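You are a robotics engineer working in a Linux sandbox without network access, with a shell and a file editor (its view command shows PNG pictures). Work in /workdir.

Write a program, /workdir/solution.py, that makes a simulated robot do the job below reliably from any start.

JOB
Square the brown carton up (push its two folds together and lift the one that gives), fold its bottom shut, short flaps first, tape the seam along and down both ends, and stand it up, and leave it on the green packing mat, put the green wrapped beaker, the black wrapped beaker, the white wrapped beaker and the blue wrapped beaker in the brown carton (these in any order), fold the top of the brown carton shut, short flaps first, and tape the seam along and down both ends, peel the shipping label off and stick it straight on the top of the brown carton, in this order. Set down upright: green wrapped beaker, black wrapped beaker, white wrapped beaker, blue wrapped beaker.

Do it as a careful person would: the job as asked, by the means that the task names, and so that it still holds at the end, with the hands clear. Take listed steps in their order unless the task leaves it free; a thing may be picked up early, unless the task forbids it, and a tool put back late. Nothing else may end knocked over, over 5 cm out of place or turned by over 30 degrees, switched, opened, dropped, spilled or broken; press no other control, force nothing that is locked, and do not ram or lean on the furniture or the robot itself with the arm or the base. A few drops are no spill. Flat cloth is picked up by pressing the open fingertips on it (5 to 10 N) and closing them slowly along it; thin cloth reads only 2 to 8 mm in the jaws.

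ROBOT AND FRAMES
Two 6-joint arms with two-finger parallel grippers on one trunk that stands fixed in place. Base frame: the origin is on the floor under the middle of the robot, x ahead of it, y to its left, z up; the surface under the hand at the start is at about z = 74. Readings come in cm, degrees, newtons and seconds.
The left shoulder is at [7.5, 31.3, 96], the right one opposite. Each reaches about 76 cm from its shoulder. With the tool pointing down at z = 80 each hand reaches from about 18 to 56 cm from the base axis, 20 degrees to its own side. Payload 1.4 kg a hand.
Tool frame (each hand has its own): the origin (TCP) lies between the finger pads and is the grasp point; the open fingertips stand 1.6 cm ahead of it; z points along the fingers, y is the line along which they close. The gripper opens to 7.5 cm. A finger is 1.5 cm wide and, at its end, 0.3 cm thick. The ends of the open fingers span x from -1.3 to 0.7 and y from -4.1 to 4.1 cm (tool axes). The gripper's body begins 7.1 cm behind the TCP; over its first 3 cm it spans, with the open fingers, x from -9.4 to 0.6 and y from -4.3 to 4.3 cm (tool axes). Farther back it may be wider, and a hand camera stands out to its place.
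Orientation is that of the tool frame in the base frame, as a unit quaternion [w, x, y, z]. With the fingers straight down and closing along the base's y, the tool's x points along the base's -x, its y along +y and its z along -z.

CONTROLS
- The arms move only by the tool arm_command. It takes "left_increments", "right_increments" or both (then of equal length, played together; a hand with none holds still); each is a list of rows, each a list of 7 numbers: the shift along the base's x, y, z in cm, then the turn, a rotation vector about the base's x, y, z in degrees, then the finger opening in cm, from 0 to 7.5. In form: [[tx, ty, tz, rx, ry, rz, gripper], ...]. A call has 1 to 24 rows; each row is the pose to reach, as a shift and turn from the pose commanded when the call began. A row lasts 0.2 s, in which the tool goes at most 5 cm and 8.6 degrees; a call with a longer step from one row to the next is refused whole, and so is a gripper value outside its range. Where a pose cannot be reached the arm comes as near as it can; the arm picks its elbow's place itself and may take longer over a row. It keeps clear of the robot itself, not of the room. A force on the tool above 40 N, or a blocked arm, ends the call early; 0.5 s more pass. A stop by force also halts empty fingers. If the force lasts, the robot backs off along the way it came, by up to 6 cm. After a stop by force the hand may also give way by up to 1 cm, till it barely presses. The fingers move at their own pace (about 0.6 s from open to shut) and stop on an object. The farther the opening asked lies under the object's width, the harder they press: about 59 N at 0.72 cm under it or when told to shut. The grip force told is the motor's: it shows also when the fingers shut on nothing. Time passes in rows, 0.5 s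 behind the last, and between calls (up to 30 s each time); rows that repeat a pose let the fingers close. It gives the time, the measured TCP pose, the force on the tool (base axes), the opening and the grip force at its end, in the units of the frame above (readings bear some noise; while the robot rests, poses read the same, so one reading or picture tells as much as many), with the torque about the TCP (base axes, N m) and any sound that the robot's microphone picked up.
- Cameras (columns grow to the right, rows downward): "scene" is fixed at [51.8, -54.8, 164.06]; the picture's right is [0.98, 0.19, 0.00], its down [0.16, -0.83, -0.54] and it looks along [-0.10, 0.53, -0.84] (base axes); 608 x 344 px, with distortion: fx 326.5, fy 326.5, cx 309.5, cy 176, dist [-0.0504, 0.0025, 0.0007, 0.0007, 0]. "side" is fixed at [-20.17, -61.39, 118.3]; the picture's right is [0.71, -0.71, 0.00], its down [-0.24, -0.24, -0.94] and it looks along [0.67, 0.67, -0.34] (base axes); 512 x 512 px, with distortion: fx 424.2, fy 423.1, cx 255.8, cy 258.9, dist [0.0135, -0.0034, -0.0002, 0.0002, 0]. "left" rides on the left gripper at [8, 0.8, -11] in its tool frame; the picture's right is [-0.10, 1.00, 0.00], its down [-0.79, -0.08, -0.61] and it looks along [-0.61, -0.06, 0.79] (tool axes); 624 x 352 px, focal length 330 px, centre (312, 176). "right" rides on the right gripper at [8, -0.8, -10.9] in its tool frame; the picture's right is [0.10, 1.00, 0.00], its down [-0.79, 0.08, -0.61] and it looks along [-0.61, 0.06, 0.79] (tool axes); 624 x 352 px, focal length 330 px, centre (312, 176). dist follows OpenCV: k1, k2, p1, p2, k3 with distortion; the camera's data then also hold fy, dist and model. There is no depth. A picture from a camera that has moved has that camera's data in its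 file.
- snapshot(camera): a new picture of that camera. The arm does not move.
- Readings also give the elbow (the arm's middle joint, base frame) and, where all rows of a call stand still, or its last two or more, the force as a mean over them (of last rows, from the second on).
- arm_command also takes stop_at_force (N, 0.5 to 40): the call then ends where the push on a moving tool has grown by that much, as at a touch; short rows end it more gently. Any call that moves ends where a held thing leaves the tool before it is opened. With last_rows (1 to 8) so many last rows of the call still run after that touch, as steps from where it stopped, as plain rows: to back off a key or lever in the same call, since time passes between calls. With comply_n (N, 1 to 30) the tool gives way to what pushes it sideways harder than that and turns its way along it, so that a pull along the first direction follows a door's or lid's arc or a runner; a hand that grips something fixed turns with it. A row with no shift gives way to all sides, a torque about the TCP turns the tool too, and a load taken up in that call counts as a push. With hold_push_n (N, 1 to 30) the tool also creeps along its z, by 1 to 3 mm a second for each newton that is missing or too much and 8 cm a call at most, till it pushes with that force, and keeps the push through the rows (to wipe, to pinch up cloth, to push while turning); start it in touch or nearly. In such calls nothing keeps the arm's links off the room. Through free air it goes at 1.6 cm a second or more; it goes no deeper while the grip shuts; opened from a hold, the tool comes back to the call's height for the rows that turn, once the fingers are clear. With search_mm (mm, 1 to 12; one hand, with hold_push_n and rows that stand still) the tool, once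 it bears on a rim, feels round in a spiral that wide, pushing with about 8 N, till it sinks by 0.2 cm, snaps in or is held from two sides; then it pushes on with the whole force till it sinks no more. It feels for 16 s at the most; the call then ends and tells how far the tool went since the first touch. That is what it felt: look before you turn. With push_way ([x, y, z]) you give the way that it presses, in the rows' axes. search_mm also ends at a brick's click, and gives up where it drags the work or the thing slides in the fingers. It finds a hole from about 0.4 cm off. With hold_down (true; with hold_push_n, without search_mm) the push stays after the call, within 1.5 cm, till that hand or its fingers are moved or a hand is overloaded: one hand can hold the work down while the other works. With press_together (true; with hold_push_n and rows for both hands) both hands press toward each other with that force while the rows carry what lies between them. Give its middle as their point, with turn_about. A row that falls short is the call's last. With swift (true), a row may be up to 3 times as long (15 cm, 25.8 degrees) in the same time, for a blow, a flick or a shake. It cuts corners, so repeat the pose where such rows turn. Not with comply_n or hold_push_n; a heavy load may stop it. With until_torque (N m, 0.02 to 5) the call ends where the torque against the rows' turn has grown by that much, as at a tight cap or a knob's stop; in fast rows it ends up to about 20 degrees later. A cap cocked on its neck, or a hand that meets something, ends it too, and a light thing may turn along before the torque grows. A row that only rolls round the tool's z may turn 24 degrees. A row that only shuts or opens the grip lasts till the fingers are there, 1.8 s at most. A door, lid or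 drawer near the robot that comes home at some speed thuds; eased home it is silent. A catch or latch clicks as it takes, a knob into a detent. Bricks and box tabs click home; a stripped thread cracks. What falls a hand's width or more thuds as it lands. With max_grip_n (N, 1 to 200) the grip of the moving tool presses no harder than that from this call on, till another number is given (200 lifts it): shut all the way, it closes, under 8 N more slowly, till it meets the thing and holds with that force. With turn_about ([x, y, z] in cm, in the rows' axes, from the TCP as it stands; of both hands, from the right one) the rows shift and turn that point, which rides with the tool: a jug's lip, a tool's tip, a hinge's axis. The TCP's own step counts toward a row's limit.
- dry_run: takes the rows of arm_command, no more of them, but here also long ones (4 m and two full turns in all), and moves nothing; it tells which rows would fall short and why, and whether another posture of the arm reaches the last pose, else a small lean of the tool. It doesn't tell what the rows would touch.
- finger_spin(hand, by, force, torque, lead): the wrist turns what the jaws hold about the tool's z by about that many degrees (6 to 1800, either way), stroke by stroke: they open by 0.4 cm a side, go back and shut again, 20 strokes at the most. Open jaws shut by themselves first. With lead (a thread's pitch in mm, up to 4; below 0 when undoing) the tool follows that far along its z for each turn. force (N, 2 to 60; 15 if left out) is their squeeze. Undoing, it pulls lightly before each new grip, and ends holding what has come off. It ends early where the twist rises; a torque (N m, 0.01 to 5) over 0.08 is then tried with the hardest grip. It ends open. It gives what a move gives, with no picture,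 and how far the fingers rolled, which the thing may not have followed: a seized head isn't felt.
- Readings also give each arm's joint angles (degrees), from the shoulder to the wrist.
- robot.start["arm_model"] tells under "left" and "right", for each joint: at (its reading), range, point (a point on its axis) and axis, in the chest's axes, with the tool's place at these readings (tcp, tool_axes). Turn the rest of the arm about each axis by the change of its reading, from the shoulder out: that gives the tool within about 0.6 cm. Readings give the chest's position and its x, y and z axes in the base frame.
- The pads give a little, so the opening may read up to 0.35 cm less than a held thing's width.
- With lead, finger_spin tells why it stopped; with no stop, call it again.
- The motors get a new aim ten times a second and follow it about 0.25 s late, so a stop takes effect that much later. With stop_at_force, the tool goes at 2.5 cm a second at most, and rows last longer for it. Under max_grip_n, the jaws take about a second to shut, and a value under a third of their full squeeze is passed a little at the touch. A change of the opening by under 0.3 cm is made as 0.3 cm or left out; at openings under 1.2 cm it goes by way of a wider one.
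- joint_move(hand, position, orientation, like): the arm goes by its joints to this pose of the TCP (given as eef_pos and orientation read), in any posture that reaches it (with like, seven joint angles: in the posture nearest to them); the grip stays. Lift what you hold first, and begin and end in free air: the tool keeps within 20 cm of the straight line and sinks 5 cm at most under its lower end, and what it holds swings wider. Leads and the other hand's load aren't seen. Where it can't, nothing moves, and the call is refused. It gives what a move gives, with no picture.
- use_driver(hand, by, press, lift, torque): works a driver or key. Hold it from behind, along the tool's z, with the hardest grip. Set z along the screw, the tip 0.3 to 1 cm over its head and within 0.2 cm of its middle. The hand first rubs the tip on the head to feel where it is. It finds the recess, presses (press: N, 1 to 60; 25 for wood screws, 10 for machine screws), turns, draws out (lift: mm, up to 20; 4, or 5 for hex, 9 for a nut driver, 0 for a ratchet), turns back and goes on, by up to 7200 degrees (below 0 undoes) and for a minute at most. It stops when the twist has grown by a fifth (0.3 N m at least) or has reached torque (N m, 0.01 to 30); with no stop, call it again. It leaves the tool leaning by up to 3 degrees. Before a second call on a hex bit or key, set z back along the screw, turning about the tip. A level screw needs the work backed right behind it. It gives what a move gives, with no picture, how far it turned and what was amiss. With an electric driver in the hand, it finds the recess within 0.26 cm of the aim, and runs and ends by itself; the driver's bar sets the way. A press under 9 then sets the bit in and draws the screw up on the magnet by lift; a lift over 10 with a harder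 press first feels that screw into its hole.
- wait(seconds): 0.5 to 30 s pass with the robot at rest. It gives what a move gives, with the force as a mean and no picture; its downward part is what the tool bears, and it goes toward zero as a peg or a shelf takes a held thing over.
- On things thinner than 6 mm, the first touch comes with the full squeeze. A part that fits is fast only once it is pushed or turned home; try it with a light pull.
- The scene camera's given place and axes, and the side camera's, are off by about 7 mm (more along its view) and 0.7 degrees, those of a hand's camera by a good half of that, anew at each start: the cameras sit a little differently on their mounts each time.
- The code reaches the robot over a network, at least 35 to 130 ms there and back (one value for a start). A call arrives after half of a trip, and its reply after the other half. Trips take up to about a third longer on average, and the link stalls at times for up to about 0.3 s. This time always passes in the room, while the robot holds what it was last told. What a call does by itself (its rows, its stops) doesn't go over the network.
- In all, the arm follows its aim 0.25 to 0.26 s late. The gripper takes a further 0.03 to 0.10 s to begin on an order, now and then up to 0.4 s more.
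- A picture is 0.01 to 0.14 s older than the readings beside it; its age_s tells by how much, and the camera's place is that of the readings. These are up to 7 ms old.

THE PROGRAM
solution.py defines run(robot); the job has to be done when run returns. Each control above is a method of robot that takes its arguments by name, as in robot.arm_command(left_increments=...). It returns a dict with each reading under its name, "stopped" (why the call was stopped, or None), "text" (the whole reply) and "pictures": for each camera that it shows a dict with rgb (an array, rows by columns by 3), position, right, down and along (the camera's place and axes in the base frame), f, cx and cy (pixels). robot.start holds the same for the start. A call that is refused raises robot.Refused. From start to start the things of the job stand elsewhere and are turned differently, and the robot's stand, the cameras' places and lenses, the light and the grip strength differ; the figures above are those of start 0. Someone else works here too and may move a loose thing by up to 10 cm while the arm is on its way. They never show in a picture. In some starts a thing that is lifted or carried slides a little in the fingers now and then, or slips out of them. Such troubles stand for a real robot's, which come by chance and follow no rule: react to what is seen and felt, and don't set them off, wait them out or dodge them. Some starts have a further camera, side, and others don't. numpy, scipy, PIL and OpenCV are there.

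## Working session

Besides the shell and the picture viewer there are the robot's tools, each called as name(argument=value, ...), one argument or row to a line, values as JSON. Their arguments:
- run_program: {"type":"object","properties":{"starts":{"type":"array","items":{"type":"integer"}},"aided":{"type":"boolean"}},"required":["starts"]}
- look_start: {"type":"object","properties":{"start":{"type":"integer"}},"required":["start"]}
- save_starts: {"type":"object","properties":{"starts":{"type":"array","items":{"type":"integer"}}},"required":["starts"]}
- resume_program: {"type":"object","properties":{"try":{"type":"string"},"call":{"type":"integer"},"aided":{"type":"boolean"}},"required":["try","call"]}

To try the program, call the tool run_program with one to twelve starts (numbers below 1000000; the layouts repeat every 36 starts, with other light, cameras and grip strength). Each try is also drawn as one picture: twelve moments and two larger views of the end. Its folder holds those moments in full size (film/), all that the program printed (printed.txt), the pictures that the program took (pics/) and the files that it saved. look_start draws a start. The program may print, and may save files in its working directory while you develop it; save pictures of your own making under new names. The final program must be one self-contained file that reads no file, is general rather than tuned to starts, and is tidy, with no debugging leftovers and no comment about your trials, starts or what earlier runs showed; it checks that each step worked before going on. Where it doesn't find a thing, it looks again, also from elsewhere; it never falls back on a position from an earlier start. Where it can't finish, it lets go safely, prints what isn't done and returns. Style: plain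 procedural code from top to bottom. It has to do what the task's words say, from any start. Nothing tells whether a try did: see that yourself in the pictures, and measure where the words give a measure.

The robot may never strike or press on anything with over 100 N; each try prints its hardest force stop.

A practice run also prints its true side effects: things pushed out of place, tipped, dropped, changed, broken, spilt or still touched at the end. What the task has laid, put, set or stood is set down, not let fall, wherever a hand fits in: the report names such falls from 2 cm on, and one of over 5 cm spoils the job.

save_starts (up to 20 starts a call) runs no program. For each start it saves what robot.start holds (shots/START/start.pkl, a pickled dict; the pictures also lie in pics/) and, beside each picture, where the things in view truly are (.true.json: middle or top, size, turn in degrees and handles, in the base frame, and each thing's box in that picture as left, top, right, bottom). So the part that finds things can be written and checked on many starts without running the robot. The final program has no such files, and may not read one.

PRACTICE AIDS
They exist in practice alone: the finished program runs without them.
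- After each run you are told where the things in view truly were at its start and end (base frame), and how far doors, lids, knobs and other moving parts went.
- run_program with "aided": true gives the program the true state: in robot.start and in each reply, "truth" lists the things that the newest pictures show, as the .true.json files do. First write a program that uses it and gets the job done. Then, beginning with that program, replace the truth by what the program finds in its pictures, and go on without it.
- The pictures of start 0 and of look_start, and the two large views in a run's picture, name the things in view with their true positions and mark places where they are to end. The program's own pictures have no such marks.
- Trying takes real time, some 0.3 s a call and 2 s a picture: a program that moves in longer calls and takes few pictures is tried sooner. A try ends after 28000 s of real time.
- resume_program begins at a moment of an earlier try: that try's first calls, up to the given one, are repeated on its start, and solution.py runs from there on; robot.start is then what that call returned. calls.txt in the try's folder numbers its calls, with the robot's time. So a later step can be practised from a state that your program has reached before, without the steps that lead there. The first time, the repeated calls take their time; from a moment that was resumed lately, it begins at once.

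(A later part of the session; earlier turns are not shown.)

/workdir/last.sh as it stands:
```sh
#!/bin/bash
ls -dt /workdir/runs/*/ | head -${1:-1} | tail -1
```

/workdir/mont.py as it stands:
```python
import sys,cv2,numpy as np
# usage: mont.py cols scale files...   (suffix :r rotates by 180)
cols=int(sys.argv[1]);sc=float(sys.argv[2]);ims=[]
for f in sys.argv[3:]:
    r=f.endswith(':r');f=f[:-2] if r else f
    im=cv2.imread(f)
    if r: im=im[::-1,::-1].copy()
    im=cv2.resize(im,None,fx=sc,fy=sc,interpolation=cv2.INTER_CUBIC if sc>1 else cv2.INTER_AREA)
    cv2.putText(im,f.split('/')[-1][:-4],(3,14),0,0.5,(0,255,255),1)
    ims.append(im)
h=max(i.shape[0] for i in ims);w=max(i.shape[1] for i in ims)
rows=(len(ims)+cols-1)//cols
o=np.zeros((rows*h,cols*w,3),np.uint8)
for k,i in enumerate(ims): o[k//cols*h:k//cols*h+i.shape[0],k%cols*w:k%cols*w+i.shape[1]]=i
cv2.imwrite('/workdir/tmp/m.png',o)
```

resume_program(
  try="008_start1",
  call=52,
  aided=true,
)

```text
start 1: the program ran to its end; ended at 126 s after 41 calls; force stops 0; side effects: none; picture: runs/009_start1/film.png
truly, at the start (base frame, cm): brown carton middle [45.6, -1.2, 74.4], turned -87.0 degrees; green packing mat top [42.5, -5.0, 74.2], turned -90.0 degrees; green wrapped beaker middle [39.5, 22.9, 77.6], turned 113.0 degrees; brown carton inside top [41.1, -1.4, 82.0], turned -87.0 degrees; black wrapped beaker middle [30.7, 34.4, 77.6], turned -84.0 degrees; white wrapped beaker middle [49.7, 40.9, 77.6], turned -169.0 degrees; blue wrapped beaker middle [38.9, 33.4, 77.6], turned 131.0 degrees; shipping label middle [60.2, 26.6, 81.5], turned -99.0 degrees; brown carton left bottom flap middle [37.0, 2.0, 75.0], turned to 0.0 degrees (shut 90.0, open 0.0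); brown carton front bottom flap middle [36.7, -1.6, 74.4], turned to 0.0 degrees (shut 90.0, open 0.0); brown carton left wall middle [45.4, 2.3, 75.0], turned to 2.0 degrees (shut 90.0, open 0.0); brown carton back bottom flap middle [37.4, -16.5, 75.3], turned to 0.0 degrees (shut 90.0, open 0.0); brown carton back wall middle [46.3, -16.1, 75.3], turned to 178.0 degrees (shut 90.0, open 0.0); brown carton left top flap middle [53.9, 2.7, 75.0], turned to 0.0 degrees (shut 90.0, open 0.0); brown carton front top flap middle [54.5, -0.8, 74.4], turned to 0.0 degrees (shut 90.0, open 0.0); brown carton right wall middle [46.5, -19.7, 74.6], turned to 2.0 degrees (shut 90.0, open 0.0)
truly, at the end (base frame, cm): brown carton middle [49.4, -2.0, 74.4], turned -73.0 degrees; green packing mat top [42.5, -5.0, 74.2], turned -90.0 degrees; green wrapped beaker middle [39.5, 22.9, 77.6], turned 113.0 degrees; brown carton inside top [45.1, -3.3, 82.0], turned -73.0 degrees; black wrapped beaker middle [30.7, 34.4, 77.6], turned -84.0 degrees; white wrapped beaker middle [49.7, 40.9, 77.6], turned -169.0 degrees; blue wrapped beaker middle [38.9, 33.4, 77.6], turned 131.0 degrees; shipping label middle [60.2, 26.6, 81.5], turned -99.0 degrees; brown carton left wall middle [48.3, 1.4, 75.0], turned to 2.0 degrees (shut 90.0, open 0.0); brown carton left bottom flap middle [40.2, -1.1, 75.1], turned to -0.4 degrees (shut 90.0, open 0.0); brown carton back bottom flap middle [45.3, -18.9, 75.3], turned to -0.9 degrees (shut 90.0, open 0.0); brown carton left top flap middle [56.5, 3.9, 75.0], turned to 0.2 degrees (shut 90.0, open 0.0); brown carton front bottom flap middle [40.9, -4.6, 74.4], turned to 0.7 degrees (shut 90.0, open 0.0); brown carton front top flap middle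 [57.9, 0.6, 74.4], turned to 0.2 degrees (shut 90.0, open 0.0); brown carton back wall middle [53.8, -16.3, 75.3], turned to 178.0 degrees (shut 90.0, open 0.0); brown carton back top flap middle [62.3, -13.7, 75.4], turned to -1.2 degrees (shut 90.0, open 0.0)
truly, parts that move: brown carton left bottom flap turns from 90 (shut) to 0 (open) degrees: 0 at the start, -0.5 to 0 on the way, -0.4 at the end; brown carton front bottom flap turns from 90 (shut) to 0 (open) degrees: 0 at the start, 0 to 0.9 on the way, 0.7 at the end; brown carton left wall turns from 90 (shut) to 0 (open) degrees: 2 at the start, 2 to 2 on the way, 2 at the end; brown carton back bottom flap turns from 90 (shut) to 0 (open) degrees: 0 at the start, -0.9 to 0 on the way, -0.9 at the end; brown carton back wall turns from 90 (shut) to 0 (open) degrees: 178 at the start, 178 to 178 on the way, 178 at the end; brown carton left top flap turns from 90 (shut) to 0 (open) degrees: 0 at the start, 0 to 0.2 on the way, 0.2 at the end; brown carton front top flap turns from 90 (shut) to 0 (open) degrees: 0 at the start, -0.2 to 0.2 on the way, 0.2 at the end; brown carton right wall turns from 90 (shut) to 0 (open) degrees: 2 at the start, 2 to 2 on the way, 2 at the end
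```

```bash
cd /workdir; D=$(./last.sh); cut -c1-170 $D/printed.txt | head -60; python3 mont.py 3 0.8 $(ls $D/pics/*side.png | tail -n 6)
```

```text
  S  l p[44.9 13.0 77.0] e[0.4 0.1 0.5] F[-0.2 0.5 -0.8] w0.0 | r p[46.8 -30.6 76.8] e[0.2 -0.3 0.4] F[-0.6 0.2 0.6] w0.0
  S  l p[44.8 12.7 75.7] e[0.3 0.2 0.6] F[-0.4 1.8 3.3] w0.0 | r p[46.9 -30.2 75.3] e[0.2 -0.4 0.4] F[0.3 -0.4 0.7] w0.0
  S in l p[44.9 11.9 75.7] e[0.3 0.7 0.8] F[-0.7 3.6 4.9] w0.0 | r p[46.7 -28.8 75.0] e[0.2 -0.2 0.1] F[1.5 -0.9 0.7] w0.0
  T  t=85 [45.6, -1.2, 74.4] -87.0 0 bb=0 bw=178 lb=0 lt=0 lw=2 rb=-0 rw=2
  S in l p[44.9 10.7 75.7] e[0.2 0.7 0.8] F[-2.8 3.2 4.1] w0.0 | r p[46.7 -28.2 74.9] e[0.1 -0.8 -0.1] F[1.5 -2.7 0.0] w0.0
  T  t=86 [45.6, -1.2, 74.4] -87.0 0 bb=0 bw=178 ft=0 lb=0 lt=0 lw=2 rb=-0 rw=2
  S in l p[44.9 10.5 75.7] e[0.2 1.7 0.8] F[-3.4 9.6 9.4] w0.0 | r p[46.7 -28.1 74.8] e[0.2 -1.9 -0.1] F[0.1 -6.1 3.7] w0.0
  T  t=87 [45.6, -1.2, 74.4] -87.0 0 bb=0 bw=178 ft=0 lb=0 lt=0 lw=2 rb=-0 rw=2
  S 5 l p[44.9 10.5 75.7] e[0.1 1.7 0.8] F[-4.3 10.5 10.1] w0.0 | r p[46.7 -28.1 75.2] e[0.3 -2.0 -0.9] F[1.6 -4.6 -1.0] w0.0
  T  t=88 [45.6, -1.2, 74.5] -87.0 1 bb=0 bw=178 ft=0 lb=0 lt=0 lw=2 rb=-0 rw=2
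  S 10 l p[44.9 10.6 75.7] e[0.2 1.7 0.8] F[-4.7 9.8 9.8] w0.0 | r p[47.0 -28.0 76.1] e[0.6 -2.1 -1.1] F[0.0 -5.0 -0.9] w0.0
  T  t=89 [45.7, -1.2, 74.8] -87.0 2 bb=0 bw=178 ft=0 lb=0 lt=0 lw=2 rb=-0 rw=2
  S 20 l p[44.9 10.6 75.7] e[0.2 1.7 0.8] F[-3.6 10.0 8.8] w0.0 | r p[47.2 -27.8 78.3] e[0.8 -2.5 -1.1] F[0.9 -5.3 -0.3] w0.0
  T  t=90 [45.8, -1.2, 75.4] -87.0 5 bb=0 bw=178 ft=0 lb=0 lt=0 lw=2 rb=-0 rw=2
  S 30 l p[44.9 10.6 75.7] e[0.1 1.8 0.8] F[-4.0 9.5 10.3] w0.0 | r p[46.7 -27.7 80.3] e[0.3 -2.0 -1.1] F[0.0 -3.2 -1.0] w0.0
  T  t=91 [45.6, -1.1, 76.0] -87.0 8 bb=0 bw=178 ft=0 lb=0 lt=0 lw=2 rb=-0 rw=2
  S 40 l p[44.9 10.6 75.7] e[0.1 1.7 0.8] F[-4.2 10.1 9.3] w0.0 | r p[47.4 -27.0 82.6] e[1.1 -2.9 -0.9] F[1.3 -6.3 0.0] w0.0
  T  t=92 [45.9, -1.0, 76.8] -86.0 12 bb=0 bw=178 ft=0 lb=0 lt=0 lw=2 rb=-0 rw=2
  S 50 l p[44.9 10.6 75.7] e[0.2 1.7 0.8] F[-3.9 9.6 8.5] w0.0 | r p[48.1 -26.4 85.0] e[1.8 -4.1 -0.4] F[1.1 -9.7 1.1] w0.0
  T  t=94 [46.1, -0.8, 77.4] -85.0 16 bb=0 bw=178 ft=0 lb=0 lt=0 lw=2 rb=-0 rw=2
  S 60 l p[44.9 10.6 75.7] e[0.2 1.8 0.8] F[-4.0 10.0 8.6] w0.0 | r p[48.7 -25.7 86.6] e[2.5 -5.5 -0.3] F[1.6 -12.7 2.1] w0.0
  T  t=95 [46.3, -0.7, 77.9] -84.0 18 bb=0 bw=178 ft=0 lb=0 lt=0 lw=2 rb=-0 rw=2
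  S 70 l p[44.9 10.6 75.7] e[0.2 1.8 0.8] F[-3.3 10.2 8.2] w0.0 | r p[49.7 -24.9 88.0] e[3.7 -7.1 -0.0] F[1.5 -15.7 4.9] w0.0
  T  t=96 [46.6, -0.6, 78.3] -82.0 21 bb=0 bw=178 ft=0 lb=0 lt=0 lw=2 rb=-0 rw=2
  S 80 l p[44.9 10.6 75.7] e[0.1 1.8 0.8] F[-2.9 9.4 8.3] w0.0 | r p[51.5 -23.8 89.7] e[5.6 -8.6 1.0] F[2.9 -17.4 6.8] w0.0
  T  t=97 [47.2, -0.3, 78.9] -79.0 24 bb=0 bw=178 ft=0 lb=0 lt=0 lw=2 rb=-0 rw=2
  S 90 l p[44.9 10.7 75.7] e[0.2 1.8 0.8] F[-4.6 11.2 10.6] w0.0 | r p[54.1 -22.0 91.7] e[8.3 -9.3 2.8] F[5.6 -18.2 9.3] w0.0
  T  t=98 [48.1, 0.2, 79.5] -73.0 28 bb=0 bw=178 ft=0 lb=0 lt=0 lw=2 rb=-0 rw=2
   #80 stops so far: 1 / stopped in row 2 (right hand): the arm was blocked; the commanded pose is now the measured one
stopped: stopped in row 2 (right hand): the arm was blocked; the commanded pose is now the measured one
  S 100 l p[44.9 10.9 75.8] e[0.1 2.1 0.8] F[0.0 0.1 -0.2] w0.0 | r p[57.6 -19.6 95.0] e[0.0 0.0 0.0] F[-1.3 0.3 0.2] w0.0
  T  t=100 [49.5, -2.0, 75.1] -71.0 3 bt=-2 bw=178 fb=1 ft=-0 lb=-0 lt=0 lw=2 rw=2
   #81 stops so far: 1
  S 110 l p[44.9 10.9 75.8] e[0.1 2.1 0.8] F[-0.7 -0.5 0.0] w0.0 | r p[44.9 -7.3 88.1] e[-0.6 0.2 0.1] F[0.8 -0.3 1.4] w0.0
  T  t=103 [49.4, -2.0, 74.4] -73.0 0 bb=-1 bw=178 fb=1 ft=0 lb=-0 lt=0 lw=2 rb=1
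   #84 stops so far: 1
  T  t=106 [49.4, -2.0, 74.4] -73.0 0 bb=-1 bw=178 fb=1 ft=0 lb=-0 lt=0 lw=2 rb=1
   #85 stops so far: 1
  S  l p[44.9 10.9 75.8] e[0.1 2.1 0.8] F[0.6 0.3 -0.1] w0.0 | r p[44.8 -10.0 87.3] e[-0.9 0.6 -0.7] F[1.4 0.4 -0.4] w0.0
  T  t=107 [49.4, -2.0, 74.4] -73.0 0 bb=-1 bw=178 fb=1 ft=0 lb=-0 lt=0 lw=2 rb=1
   #86 stops so far: 1
  S  l p[44.9 10.9 75.8] e[0.1 2.1 0.8] F[0.3 -0.2 0.4] w0.0 | r p[44.8 -13.1 87.0] e[-1.0 0.5 -1.0] F[0.0 -0.2 0.0] w0.0
  T  t=108 [49.4, -2.0, 74.4] -73.0 0 bb=-1 bw=178 fb=1 ft=0 lb=-0 lt=0 lw=2 rb=1
   #87 stops so far: 1
  S  l p[44.9 10.9 75.8] e[0.1 2.1 0.8] F[-0.3 0.6 1.4] w0.0 | r p[44.9 -16.2 86.9] e[-1.1 0.4 -1.1] F[-0.5 0.8 -1.0] w0.0
  T  t=109 [49.4, -2.0, 74.4] -73.0 0 bb=-1 bw=178 fb=1 ft=0 lb=-0 lt=0 lw=2 rb=1
   #88 stops so far: 1
  S  l p[44.9 10.9 75.8] e[0.1 2.1 0.8] F[0.5 1.5 1.5] w0.0 | r p[44.9 -19.1 87.2] e[-1.2 0.4 -0.8] F[-0.8 -0.1 0.3] w0.0
  T  t=110 [49.4, -2.0, 74.4] -73.0 0 bb=-1 bw=178 fb=1 ft=0 lb=-0 lt=0 lw=2 rb=1
   #89 stops so far: 1
  S  l p[44.9 10.9 75.8] e[0.1 2.1 0.8] F[-0.1 0.0 -0.1] w0.0 | r p[45.3 -22.2 87.6] e[-0.9 0.3 -0.4] F[-1.2 -0.1 0.1] w0.0
  T  t=111 [49.4, -2.0, 74.4] -73.0 0 bb=-1 bw=178 fb=1 ft=0 lb=-0 lt=0 lw=2 rb=1
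   #90 stops so far: 1
  T  t=115 [49.4, -2.0, 74.4] -73.0 0 bb=-1 bw=178 fb=1 ft=0 lb=-0 lt=0 lw=2 rb=1
   #91 stops so far: 1
  T  t=126 [49.4, -2.0, 74.4] -73.0 0 bb=-1 bw=178 fb=1 ft=0 lb=-0 lt=0 lw=2 rb=1
                                                                                                                                                                          
```

```bash
cd /workdir; D=$(./last.sh); ls $D/pics | grep png | tr '\n' ' '; cat > crop.py <<'E'
import sys,cv2,numpy as np
# crop.py cols scale file:x0,y0,x1,y1[:r] ...
cols=int(sys.argv[1]);sc=float(sys.argv[2]);ims=[]
for a in sys.argv[3:]:
    p=a.split(':');im=cv2.imread(p[0]);x0,y0,x1,y1=map(int,p[1].split(','));im=im[y0:y1,x0:x1]
    if 'r' in p[2:]: im=im[::-1,::-1]
    if 'g' in p[2:]: im=(255*(im/255.)**0.6).astype(np.uint8)
    im=cv2.resize(im,None,fx=sc,fy=sc,interpolation=cv2.INTER_CUBIC);cv2.putText(im,p[0].split('/')[-1][:-4],(3,14),0,0.5,(0,255,255),1);ims.append(im)
h=max(i.shape[0] for i in ims);w=max(i.shape[1] for i in ims);rows=(len(ims)+cols-1)//cols
o=np.zeros((rows*h,cols*w,3),np.uint8)
for k,i in enumerate(ims): o[k//cols*h:k//cols*h+i.shape[0],k%cols*w:k%cols*w+i.shape[1]]=i
cv2.imwrite('/workdir/tmp/m.png',o)
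E
python3 crop.py 2 2.5 $(ls $D/pics/*left.png $D/pics/*right.png | grep -v /000 | tail -4 | sed 's/$/:180,0,460,230:r:g/')
```

```text
071_left.png 072_right.png 076_left.png 077_right.png 078_side.png 084_scene.png 085_side.png 089_scene.png 090_side.png 094_scene.png 095_side.png 098_scene.png 099_side.png 111_scene.png 112_side.png 
```

View /workdir/tmp/m.png

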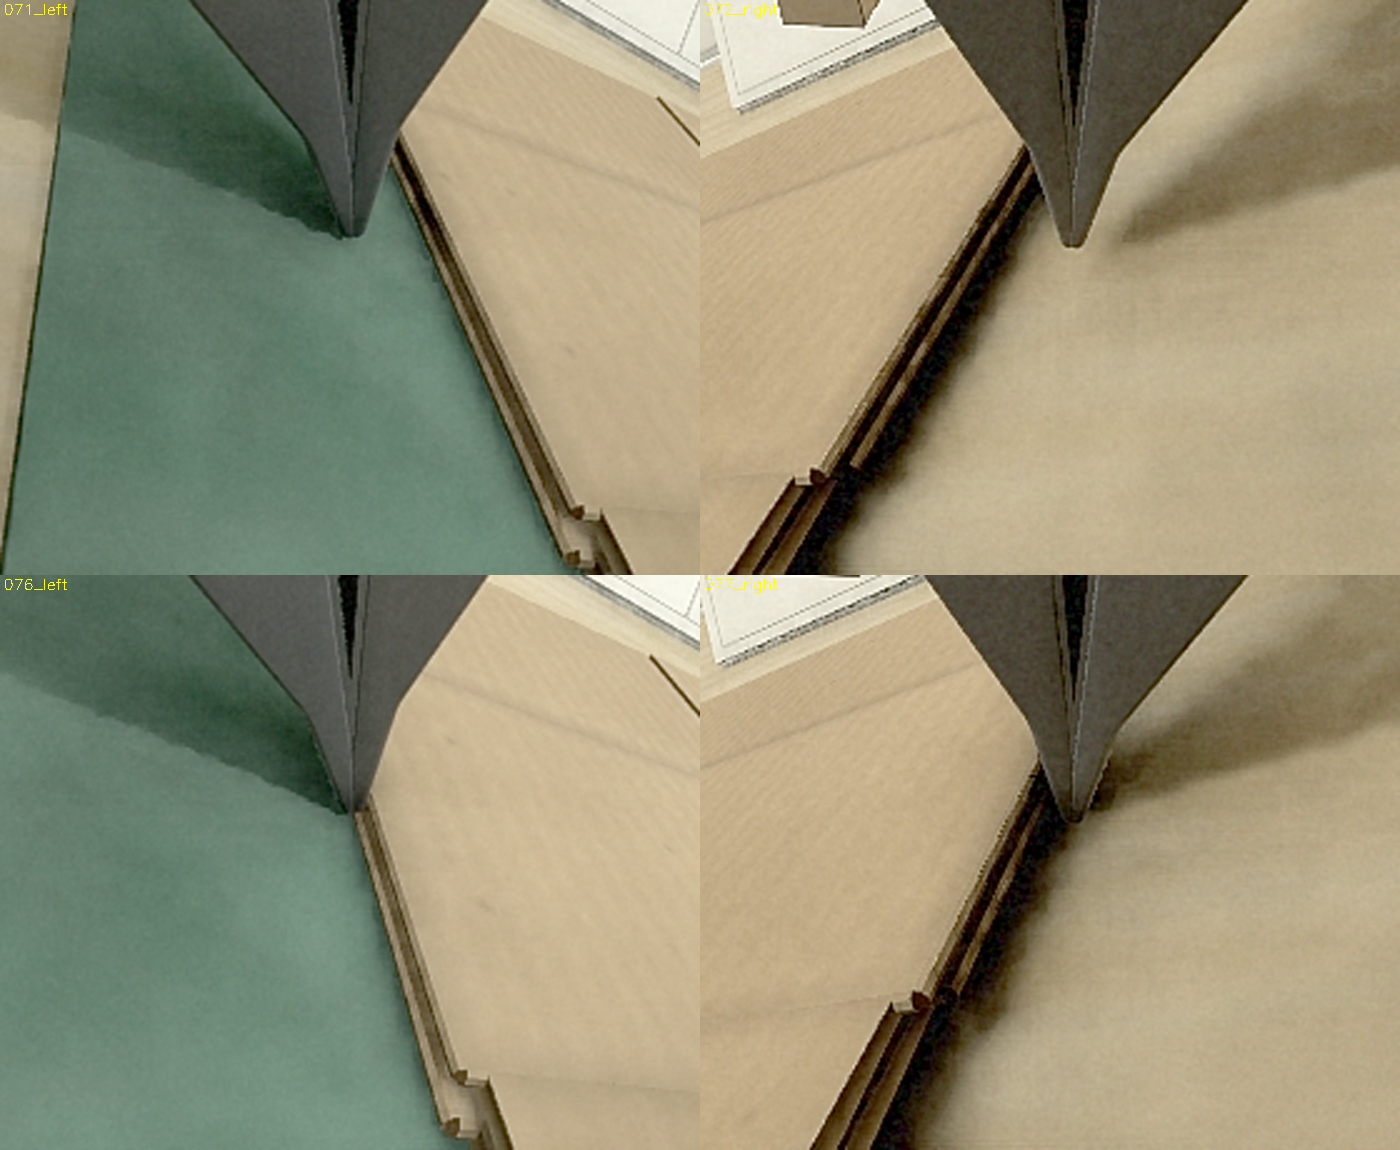

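```bash
cd /workdir; ls; ls src exp runs; cat src/ORDER
```

```text
__pycache__
crop.py
exp
fake.py
last.sh
mk.py
mk.sh
mont.py
pics
runs
shots
solution.py
src
start0
tmp
exp:
base0.py
dev.py
e1.py
e2.py
e3.py

runs:
003_start0
004_start26
005_start1
006_start1
006_start13
006_start25
007_start1
008_start1
009_start1

src:
ORDER
calib.py
const.py
kin.py
move.py
see.py
kin const move see calib
```

```bash
cd /workdir; cat src/kin.py src/const.py src/move.py
```

```text
import numpy as np
import cv2
from scipy.spatial.transform import Rotation as Rot
from scipy.optimize import least_squares

np.set_printoptions(precision=2, suppress=True, linewidth=170)
EX, EY, EZ = np.eye(3)
SIDE = {"left": 1.0, "right": -1.0}
LIMITS = np.array([[-148, 173], [-88, 118], [2, 175], [-88, 88], [2, 178], [-118, 118]], float)


def vec(*a):
    return np.array(a, float)


def unit(v):
    return np.asarray(v, float) / np.linalg.norm(v)


def rot(axis, deg):
    return from_rotvec(unit(axis) * deg)


def rotvec(R):
    return np.degrees(Rot.from_matrix(R).as_rotvec())


def from_rotvec(v):
    return cv2.Rodrigues(np.radians(np.asarray(v, float)))[0]


def from_quat(q):
    return Rot.from_quat([q[1], q[2], q[3], q[0]]).as_matrix()


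def to_quat(R):
    q = Rot.from_matrix(R).as_quat()
    return [float(q[3]), float(q[0]), float(q[1]), float(q[2])]


def frame(z, x):
    """Tool axes with the fingers along z and the camera's side as near to x as can be."""
    z = unit(z)
    x = unit(np.asarray(x, float) - z * np.dot(x, z))
    return np.column_stack([x, np.cross(z, x), z])


def wrap(deg):
    return (deg + 180.0) % 360.0 - 180.0


def forward(hand, q):
    """TCP, tool axes, and the points and axes of the six joints, at joint angles q."""
    s = SIDE[hand]
    pts = np.array([[6, 30 * s, 91.9], [8, 30 * s, 96], [8, 30 * s, 122.4], [2, 30 * s, 146.9], [2, 30 * s, 154.3], [2, 30 * s, 154.3]])
    axes = np.array([[0, 0, -s], [0, 1, 0], [0, 1, 0], [0, 1, 0], [-s, 0, 0], [0, 1, 0]], float)
    R, t = np.eye(3), np.zeros(3)
    P, A = [], []
    for p, a, angle in zip(pts, axes, q):
        P.append(R @ p + t)
        A.append(R @ a)
        turn = from_rotvec(a * angle)
        t = t + R @ (p - turn @ p)
        R = R @ turn
    tool = np.array([[1, 0, 0], [0, 0, -s], [0, s, 0]], float)
    return R @ vec(6.4, 13.37 * s, 154.3) + t, R @ tool, np.array(P), np.array(A)


def inverse(hand, p, R):
    """Joint angles that reach a pose, and the degrees left to the nearest joint limit (below 0: out of reach)."""
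    s = SIDE[hand]
    w = p - 4.4 * R[:, 0] - 16.63 * R[:, 2] - vec(6, 30 * s, 96)
    az = np.arctan2(w[1], w[0])
    out, normal = vec(np.cos(az), np.sin(az), 0), vec(-np.sin(az), np.cos(az), 0)
    z = R[:, 2]
    q5 = np.degrees(np.arccos(np.clip(-s * np.dot(z, normal), -1, 1)))
    pitch = np.arctan2(np.dot(z, out), z[2])
    a, b = np.dot(w, out) - 2 - 7.4 * np.sin(pitch), w[2] - 7.4 * np.cos(pitch)
    upper, fore, kink = 26.4, np.hypot(6, 24.5), np.arctan2(6, 24.5)
    c = (a * a + b * b - upper ** 2 - fore ** 2) / (2 * upper * fore)
    bend = np.arccos(np.clip(c, -1, 1))
    q2 = np.arctan2(a, b) - np.arctan2(fore * np.sin(bend), upper + fore * np.cos(bend))
    q3 = bend + kink
    q4 = wrap(np.degrees(pitch - q2 - q3))
    x0 = out * np.cos(pitch) - EZ * np.sin(pitch)
    q6 = -s * np.degrees(np.arctan2(np.dot(np.cross(x0, R[:, 0]), z), np.dot(x0, R[:, 0])))
    q = vec(-s * np.degrees(az), np.degrees(q2), np.degrees(q3), q4, q5, q6)
    room = min(np.min(q - LIMITS[:, 0]), np.min(LIMITS[:, 1] - q), np.degrees(bend) - 12 - 100 * max(0.0, c - 1))
    return q, room


# ---------------------------------------------------------------- sizes of the things (cm)

TABLE_Z = 74.0
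MAT_Z = 74.2
MAT_HALF = vec(15.0, 21.5, 0)
FINGER = [(0.7, 0, 1.6), (0.7, 0.35, 1.6), (-1.3, 0, 1.6), (-1.3, 0.35, 1.6), (1.2, 0, -6.5), (1.2, 2.8, -6.5), (-8.5, 0, -6.5), (-8.5, 1.0, -6.5)]


# ---------------------------------------------------------------- moving the arms

S = {}
LINK_MASS = (1.47, 0.98, 0.47, 0.4, 0.7)
FLEX = vec(0, 0.05, 0.04, 0.25, 0.1, 0)
PLAY = vec(0, 0, 0, 0.07, 0.18, 0)


class Failed(Exception):
    """A step that could not be done."""


def begin(robot):
    S["robot"], S["now"] = robot, robot.start
    S["offset"] = {h: np.zeros(6) for h in SIDE}
    S["shift"] = {h: np.zeros(3) for h in SIDE}
    S["mount"] = {h: np.zeros(6) for h in SIDE}
    S["aim"] = {h: joints(h) for h in SIDE}
    S["grip"] = {h: 7.5 for h in SIDE}


def joints(hand):
    return np.delete(np.array(S["now"][hand + "_joint angles"], float), 2)


def width(hand):
    return float(S["now"][hand + "_width"])


def sag(hand, q):
    """How far the gears give under the arm's weight, in degrees, beyond what the motors read."""
    p, R, P, A = forward(hand, q)
    at = np.array([(P[1] + P[2]) / 2, (P[2] + P[3]) / 2, (P[3] + P[4]) / 2, P[4] + 2 * R[:, 2], P[4] + 8 * R[:, 2]])
    torque = np.zeros(6)
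    for j in range(1, 6):
        arm = (np.array(LINK_MASS)[j - 1:, None] * (at[j - 1:] - P[j])).sum(0) / 100
        torque[j] = 9.81 * (A[j][1] * arm[0] - A[j][0] * arm[1])
    return FLEX * torque + PLAY * np.tanh(torque / 0.1)


def true_pose(hand, q):
    p, R = forward(hand, q + S["offset"][hand] + sag(hand, q))[:2]
    return p + S["shift"][hand], R


def pose(hand):
    """Where the tool is."""
    return true_pose(hand, joints(hand))


def aim(hand):
    """Where the tool was last told to be."""
    return true_pose(hand, S["aim"][hand])


def solve(hand, p, R):
    """Motor angles for a true pose, and the room left to the joints' ends."""
    q, room = inverse(hand, p - S["shift"][hand], R)
    q = q - S["offset"][hand]
    q = q - sag(hand, q)
    return q, min(room, np.min(q - LIMITS[:, 0]), np.min(LIMITS[:, 1] - q))


def play(tracks, grips=None, **options):
    """Runs lists of joint angles, one a row, on one arm or both. Returns False if a call was stopped."""
    count = max(len(t) for t in tracks.values())
    S["grip"].update(grips or {})
    knots = {h: [S["aim"][h]] + list(t) + [t[-1]] * (count - len(t)) for h, t in tracks.items()}
    rows = {h: [] for h in tracks}
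    for k in range(count):
        parts = 1
        while any(too_long(h, np.linspace(knots[h][k], knots[h][k + 1], parts + 1)) for h in tracks):
            parts += 1
        for h in tracks:
            rows[h] += list(np.linspace(knots[h][k], knots[h][k + 1], parts + 1)[1:])
    for first in range(0, len(rows[next(iter(rows))]), 24):
        args = {}
        for h in rows:
            p0, R0 = forward(h, S["aim"][h])[:2]
            steps = [forward(h, q)[:2] for q in rows[h][first:first + 24]]
            args[h + "_increments"] = [[float(v) for v in (*(p - p0), *rotvec(R @ R0.T), S["grip"][h])] for p, R in steps]
        S["now"] = S["robot"].arm_command(**args, **options)
        for h in rows:
            S["aim"][h] = joints(h) if S["now"]["stopped"] else rows[h][first:first + 24][-1]
        if S["now"]["stopped"]:
            print("stopped:", S["now"]["stopped"])
            return False
    return True


def too_long(hand, track):
    poses = [forward(hand, q)[:2] for q in track]
    return any(np.linalg.norm(b[0] - a[0]) > 4.5 or np.linalg.norm(rotvec(b[1] @ a[1].T)) > 8.0 for a, b in zip(poses, poses[1:]))


def between(a, b, t):
    return a[0] + (b[0] - a[0]) * t, from_rotvec(rotvec(b[1] @ a[1].T) * t) @ a[1]


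def track(hand, poses):
    """Joint angles along a list of poses; a pose a little out of reach is met as nearly as the joints allow."""
    out = []
    for p, R in poses:
        q, room = solve(hand, p, R)
        if room < -10:
            raise Failed("a pose is out of the %s arm's reach" % hand)
        q = np.clip(q, LIMITS[:, 0] + 0.5, LIMITS[:, 1] - 0.5)
        q[2] = max(q[2], 24.0)
        out.append(q)
    return out


def move(step=3.0, turn=7.0, grips=None, rest=0, options=None, **goals):
    """Moves one tool or both on straight lines, at so many cm and degrees a row."""
    starts = {h: aim(h) for h in goals}
    count = 1
    for h, (p, R) in goals.items():
        count = max(count, np.linalg.norm(p - starts[h][0]) / step, np.linalg.norm(rotvec(R @ starts[h][1].T)) / turn)
    ts = np.append(np.linspace(0, 1, int(np.ceil(count)) + 1)[1:], np.ones(rest))
    return play({h: track(h, [between(starts[h], goals[h], t) for t in ts]) for h in goals}, grips, **(options or {}))


def go(hand, p, R=None, grip=None, **how):
    R = aim(hand)[1] if R is None else R
    return move(grips=None if grip is None else {hand: grip}, **{hand: (np.asarray(p, float), R)}, **how)


def shift_by(hand, d, **how):
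    return go(hand, aim(hand)[0] + d, **how)


def swing(hand, p, R, grip=None):
    """Goes to a pose by the joints, through free air."""
    return play({hand: track(hand, [(p, R)])}, None if grip is None else {hand: grip})


def settle(hand, p, R, tries=2):
    """Takes out what friction and load leave between the tool and its goal."""
    goal = solve(hand, p, R)[0]
    for _ in range(tries):
        now = pose(hand)
        if np.linalg.norm(now[0] - p) < 0.15 and np.linalg.norm(rotvec(now[1] @ R.T)) < 0.8:
            return
        q = S["aim"][hand] + np.clip(goal - joints(hand), -5, 5)
        play({hand: [np.clip(q, LIMITS[:, 0] + 0.5, LIMITS[:, 1] - 0.5)]})


def set_grip(hand, opening, **options):
    return play({hand: [S["aim"][hand]] * 2}, {hand: opening}, **options)


def pause(seconds):
    S["now"] = S["robot"].wait(seconds=seconds)


def leaning(toward, deg, camera_side):
    """Tool axes with the fingers pointing down and leaning so many degrees toward a level direction."""
    return frame(-EZ * np.cos(np.radians(deg)) + unit(toward) * np.sin(np.radians(deg)), camera_side)


def hand_axes(heading, forward_lean=0.0, side_lean=0.0):
    """Tool axes: fingers down with the camera behind them, leant to the left and forward, then turned to a heading."""
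    return rot(EZ, heading) @ rot(EY, -forward_lean) @ rot(EX, side_lean) @ frame(-EZ, -EX)
```

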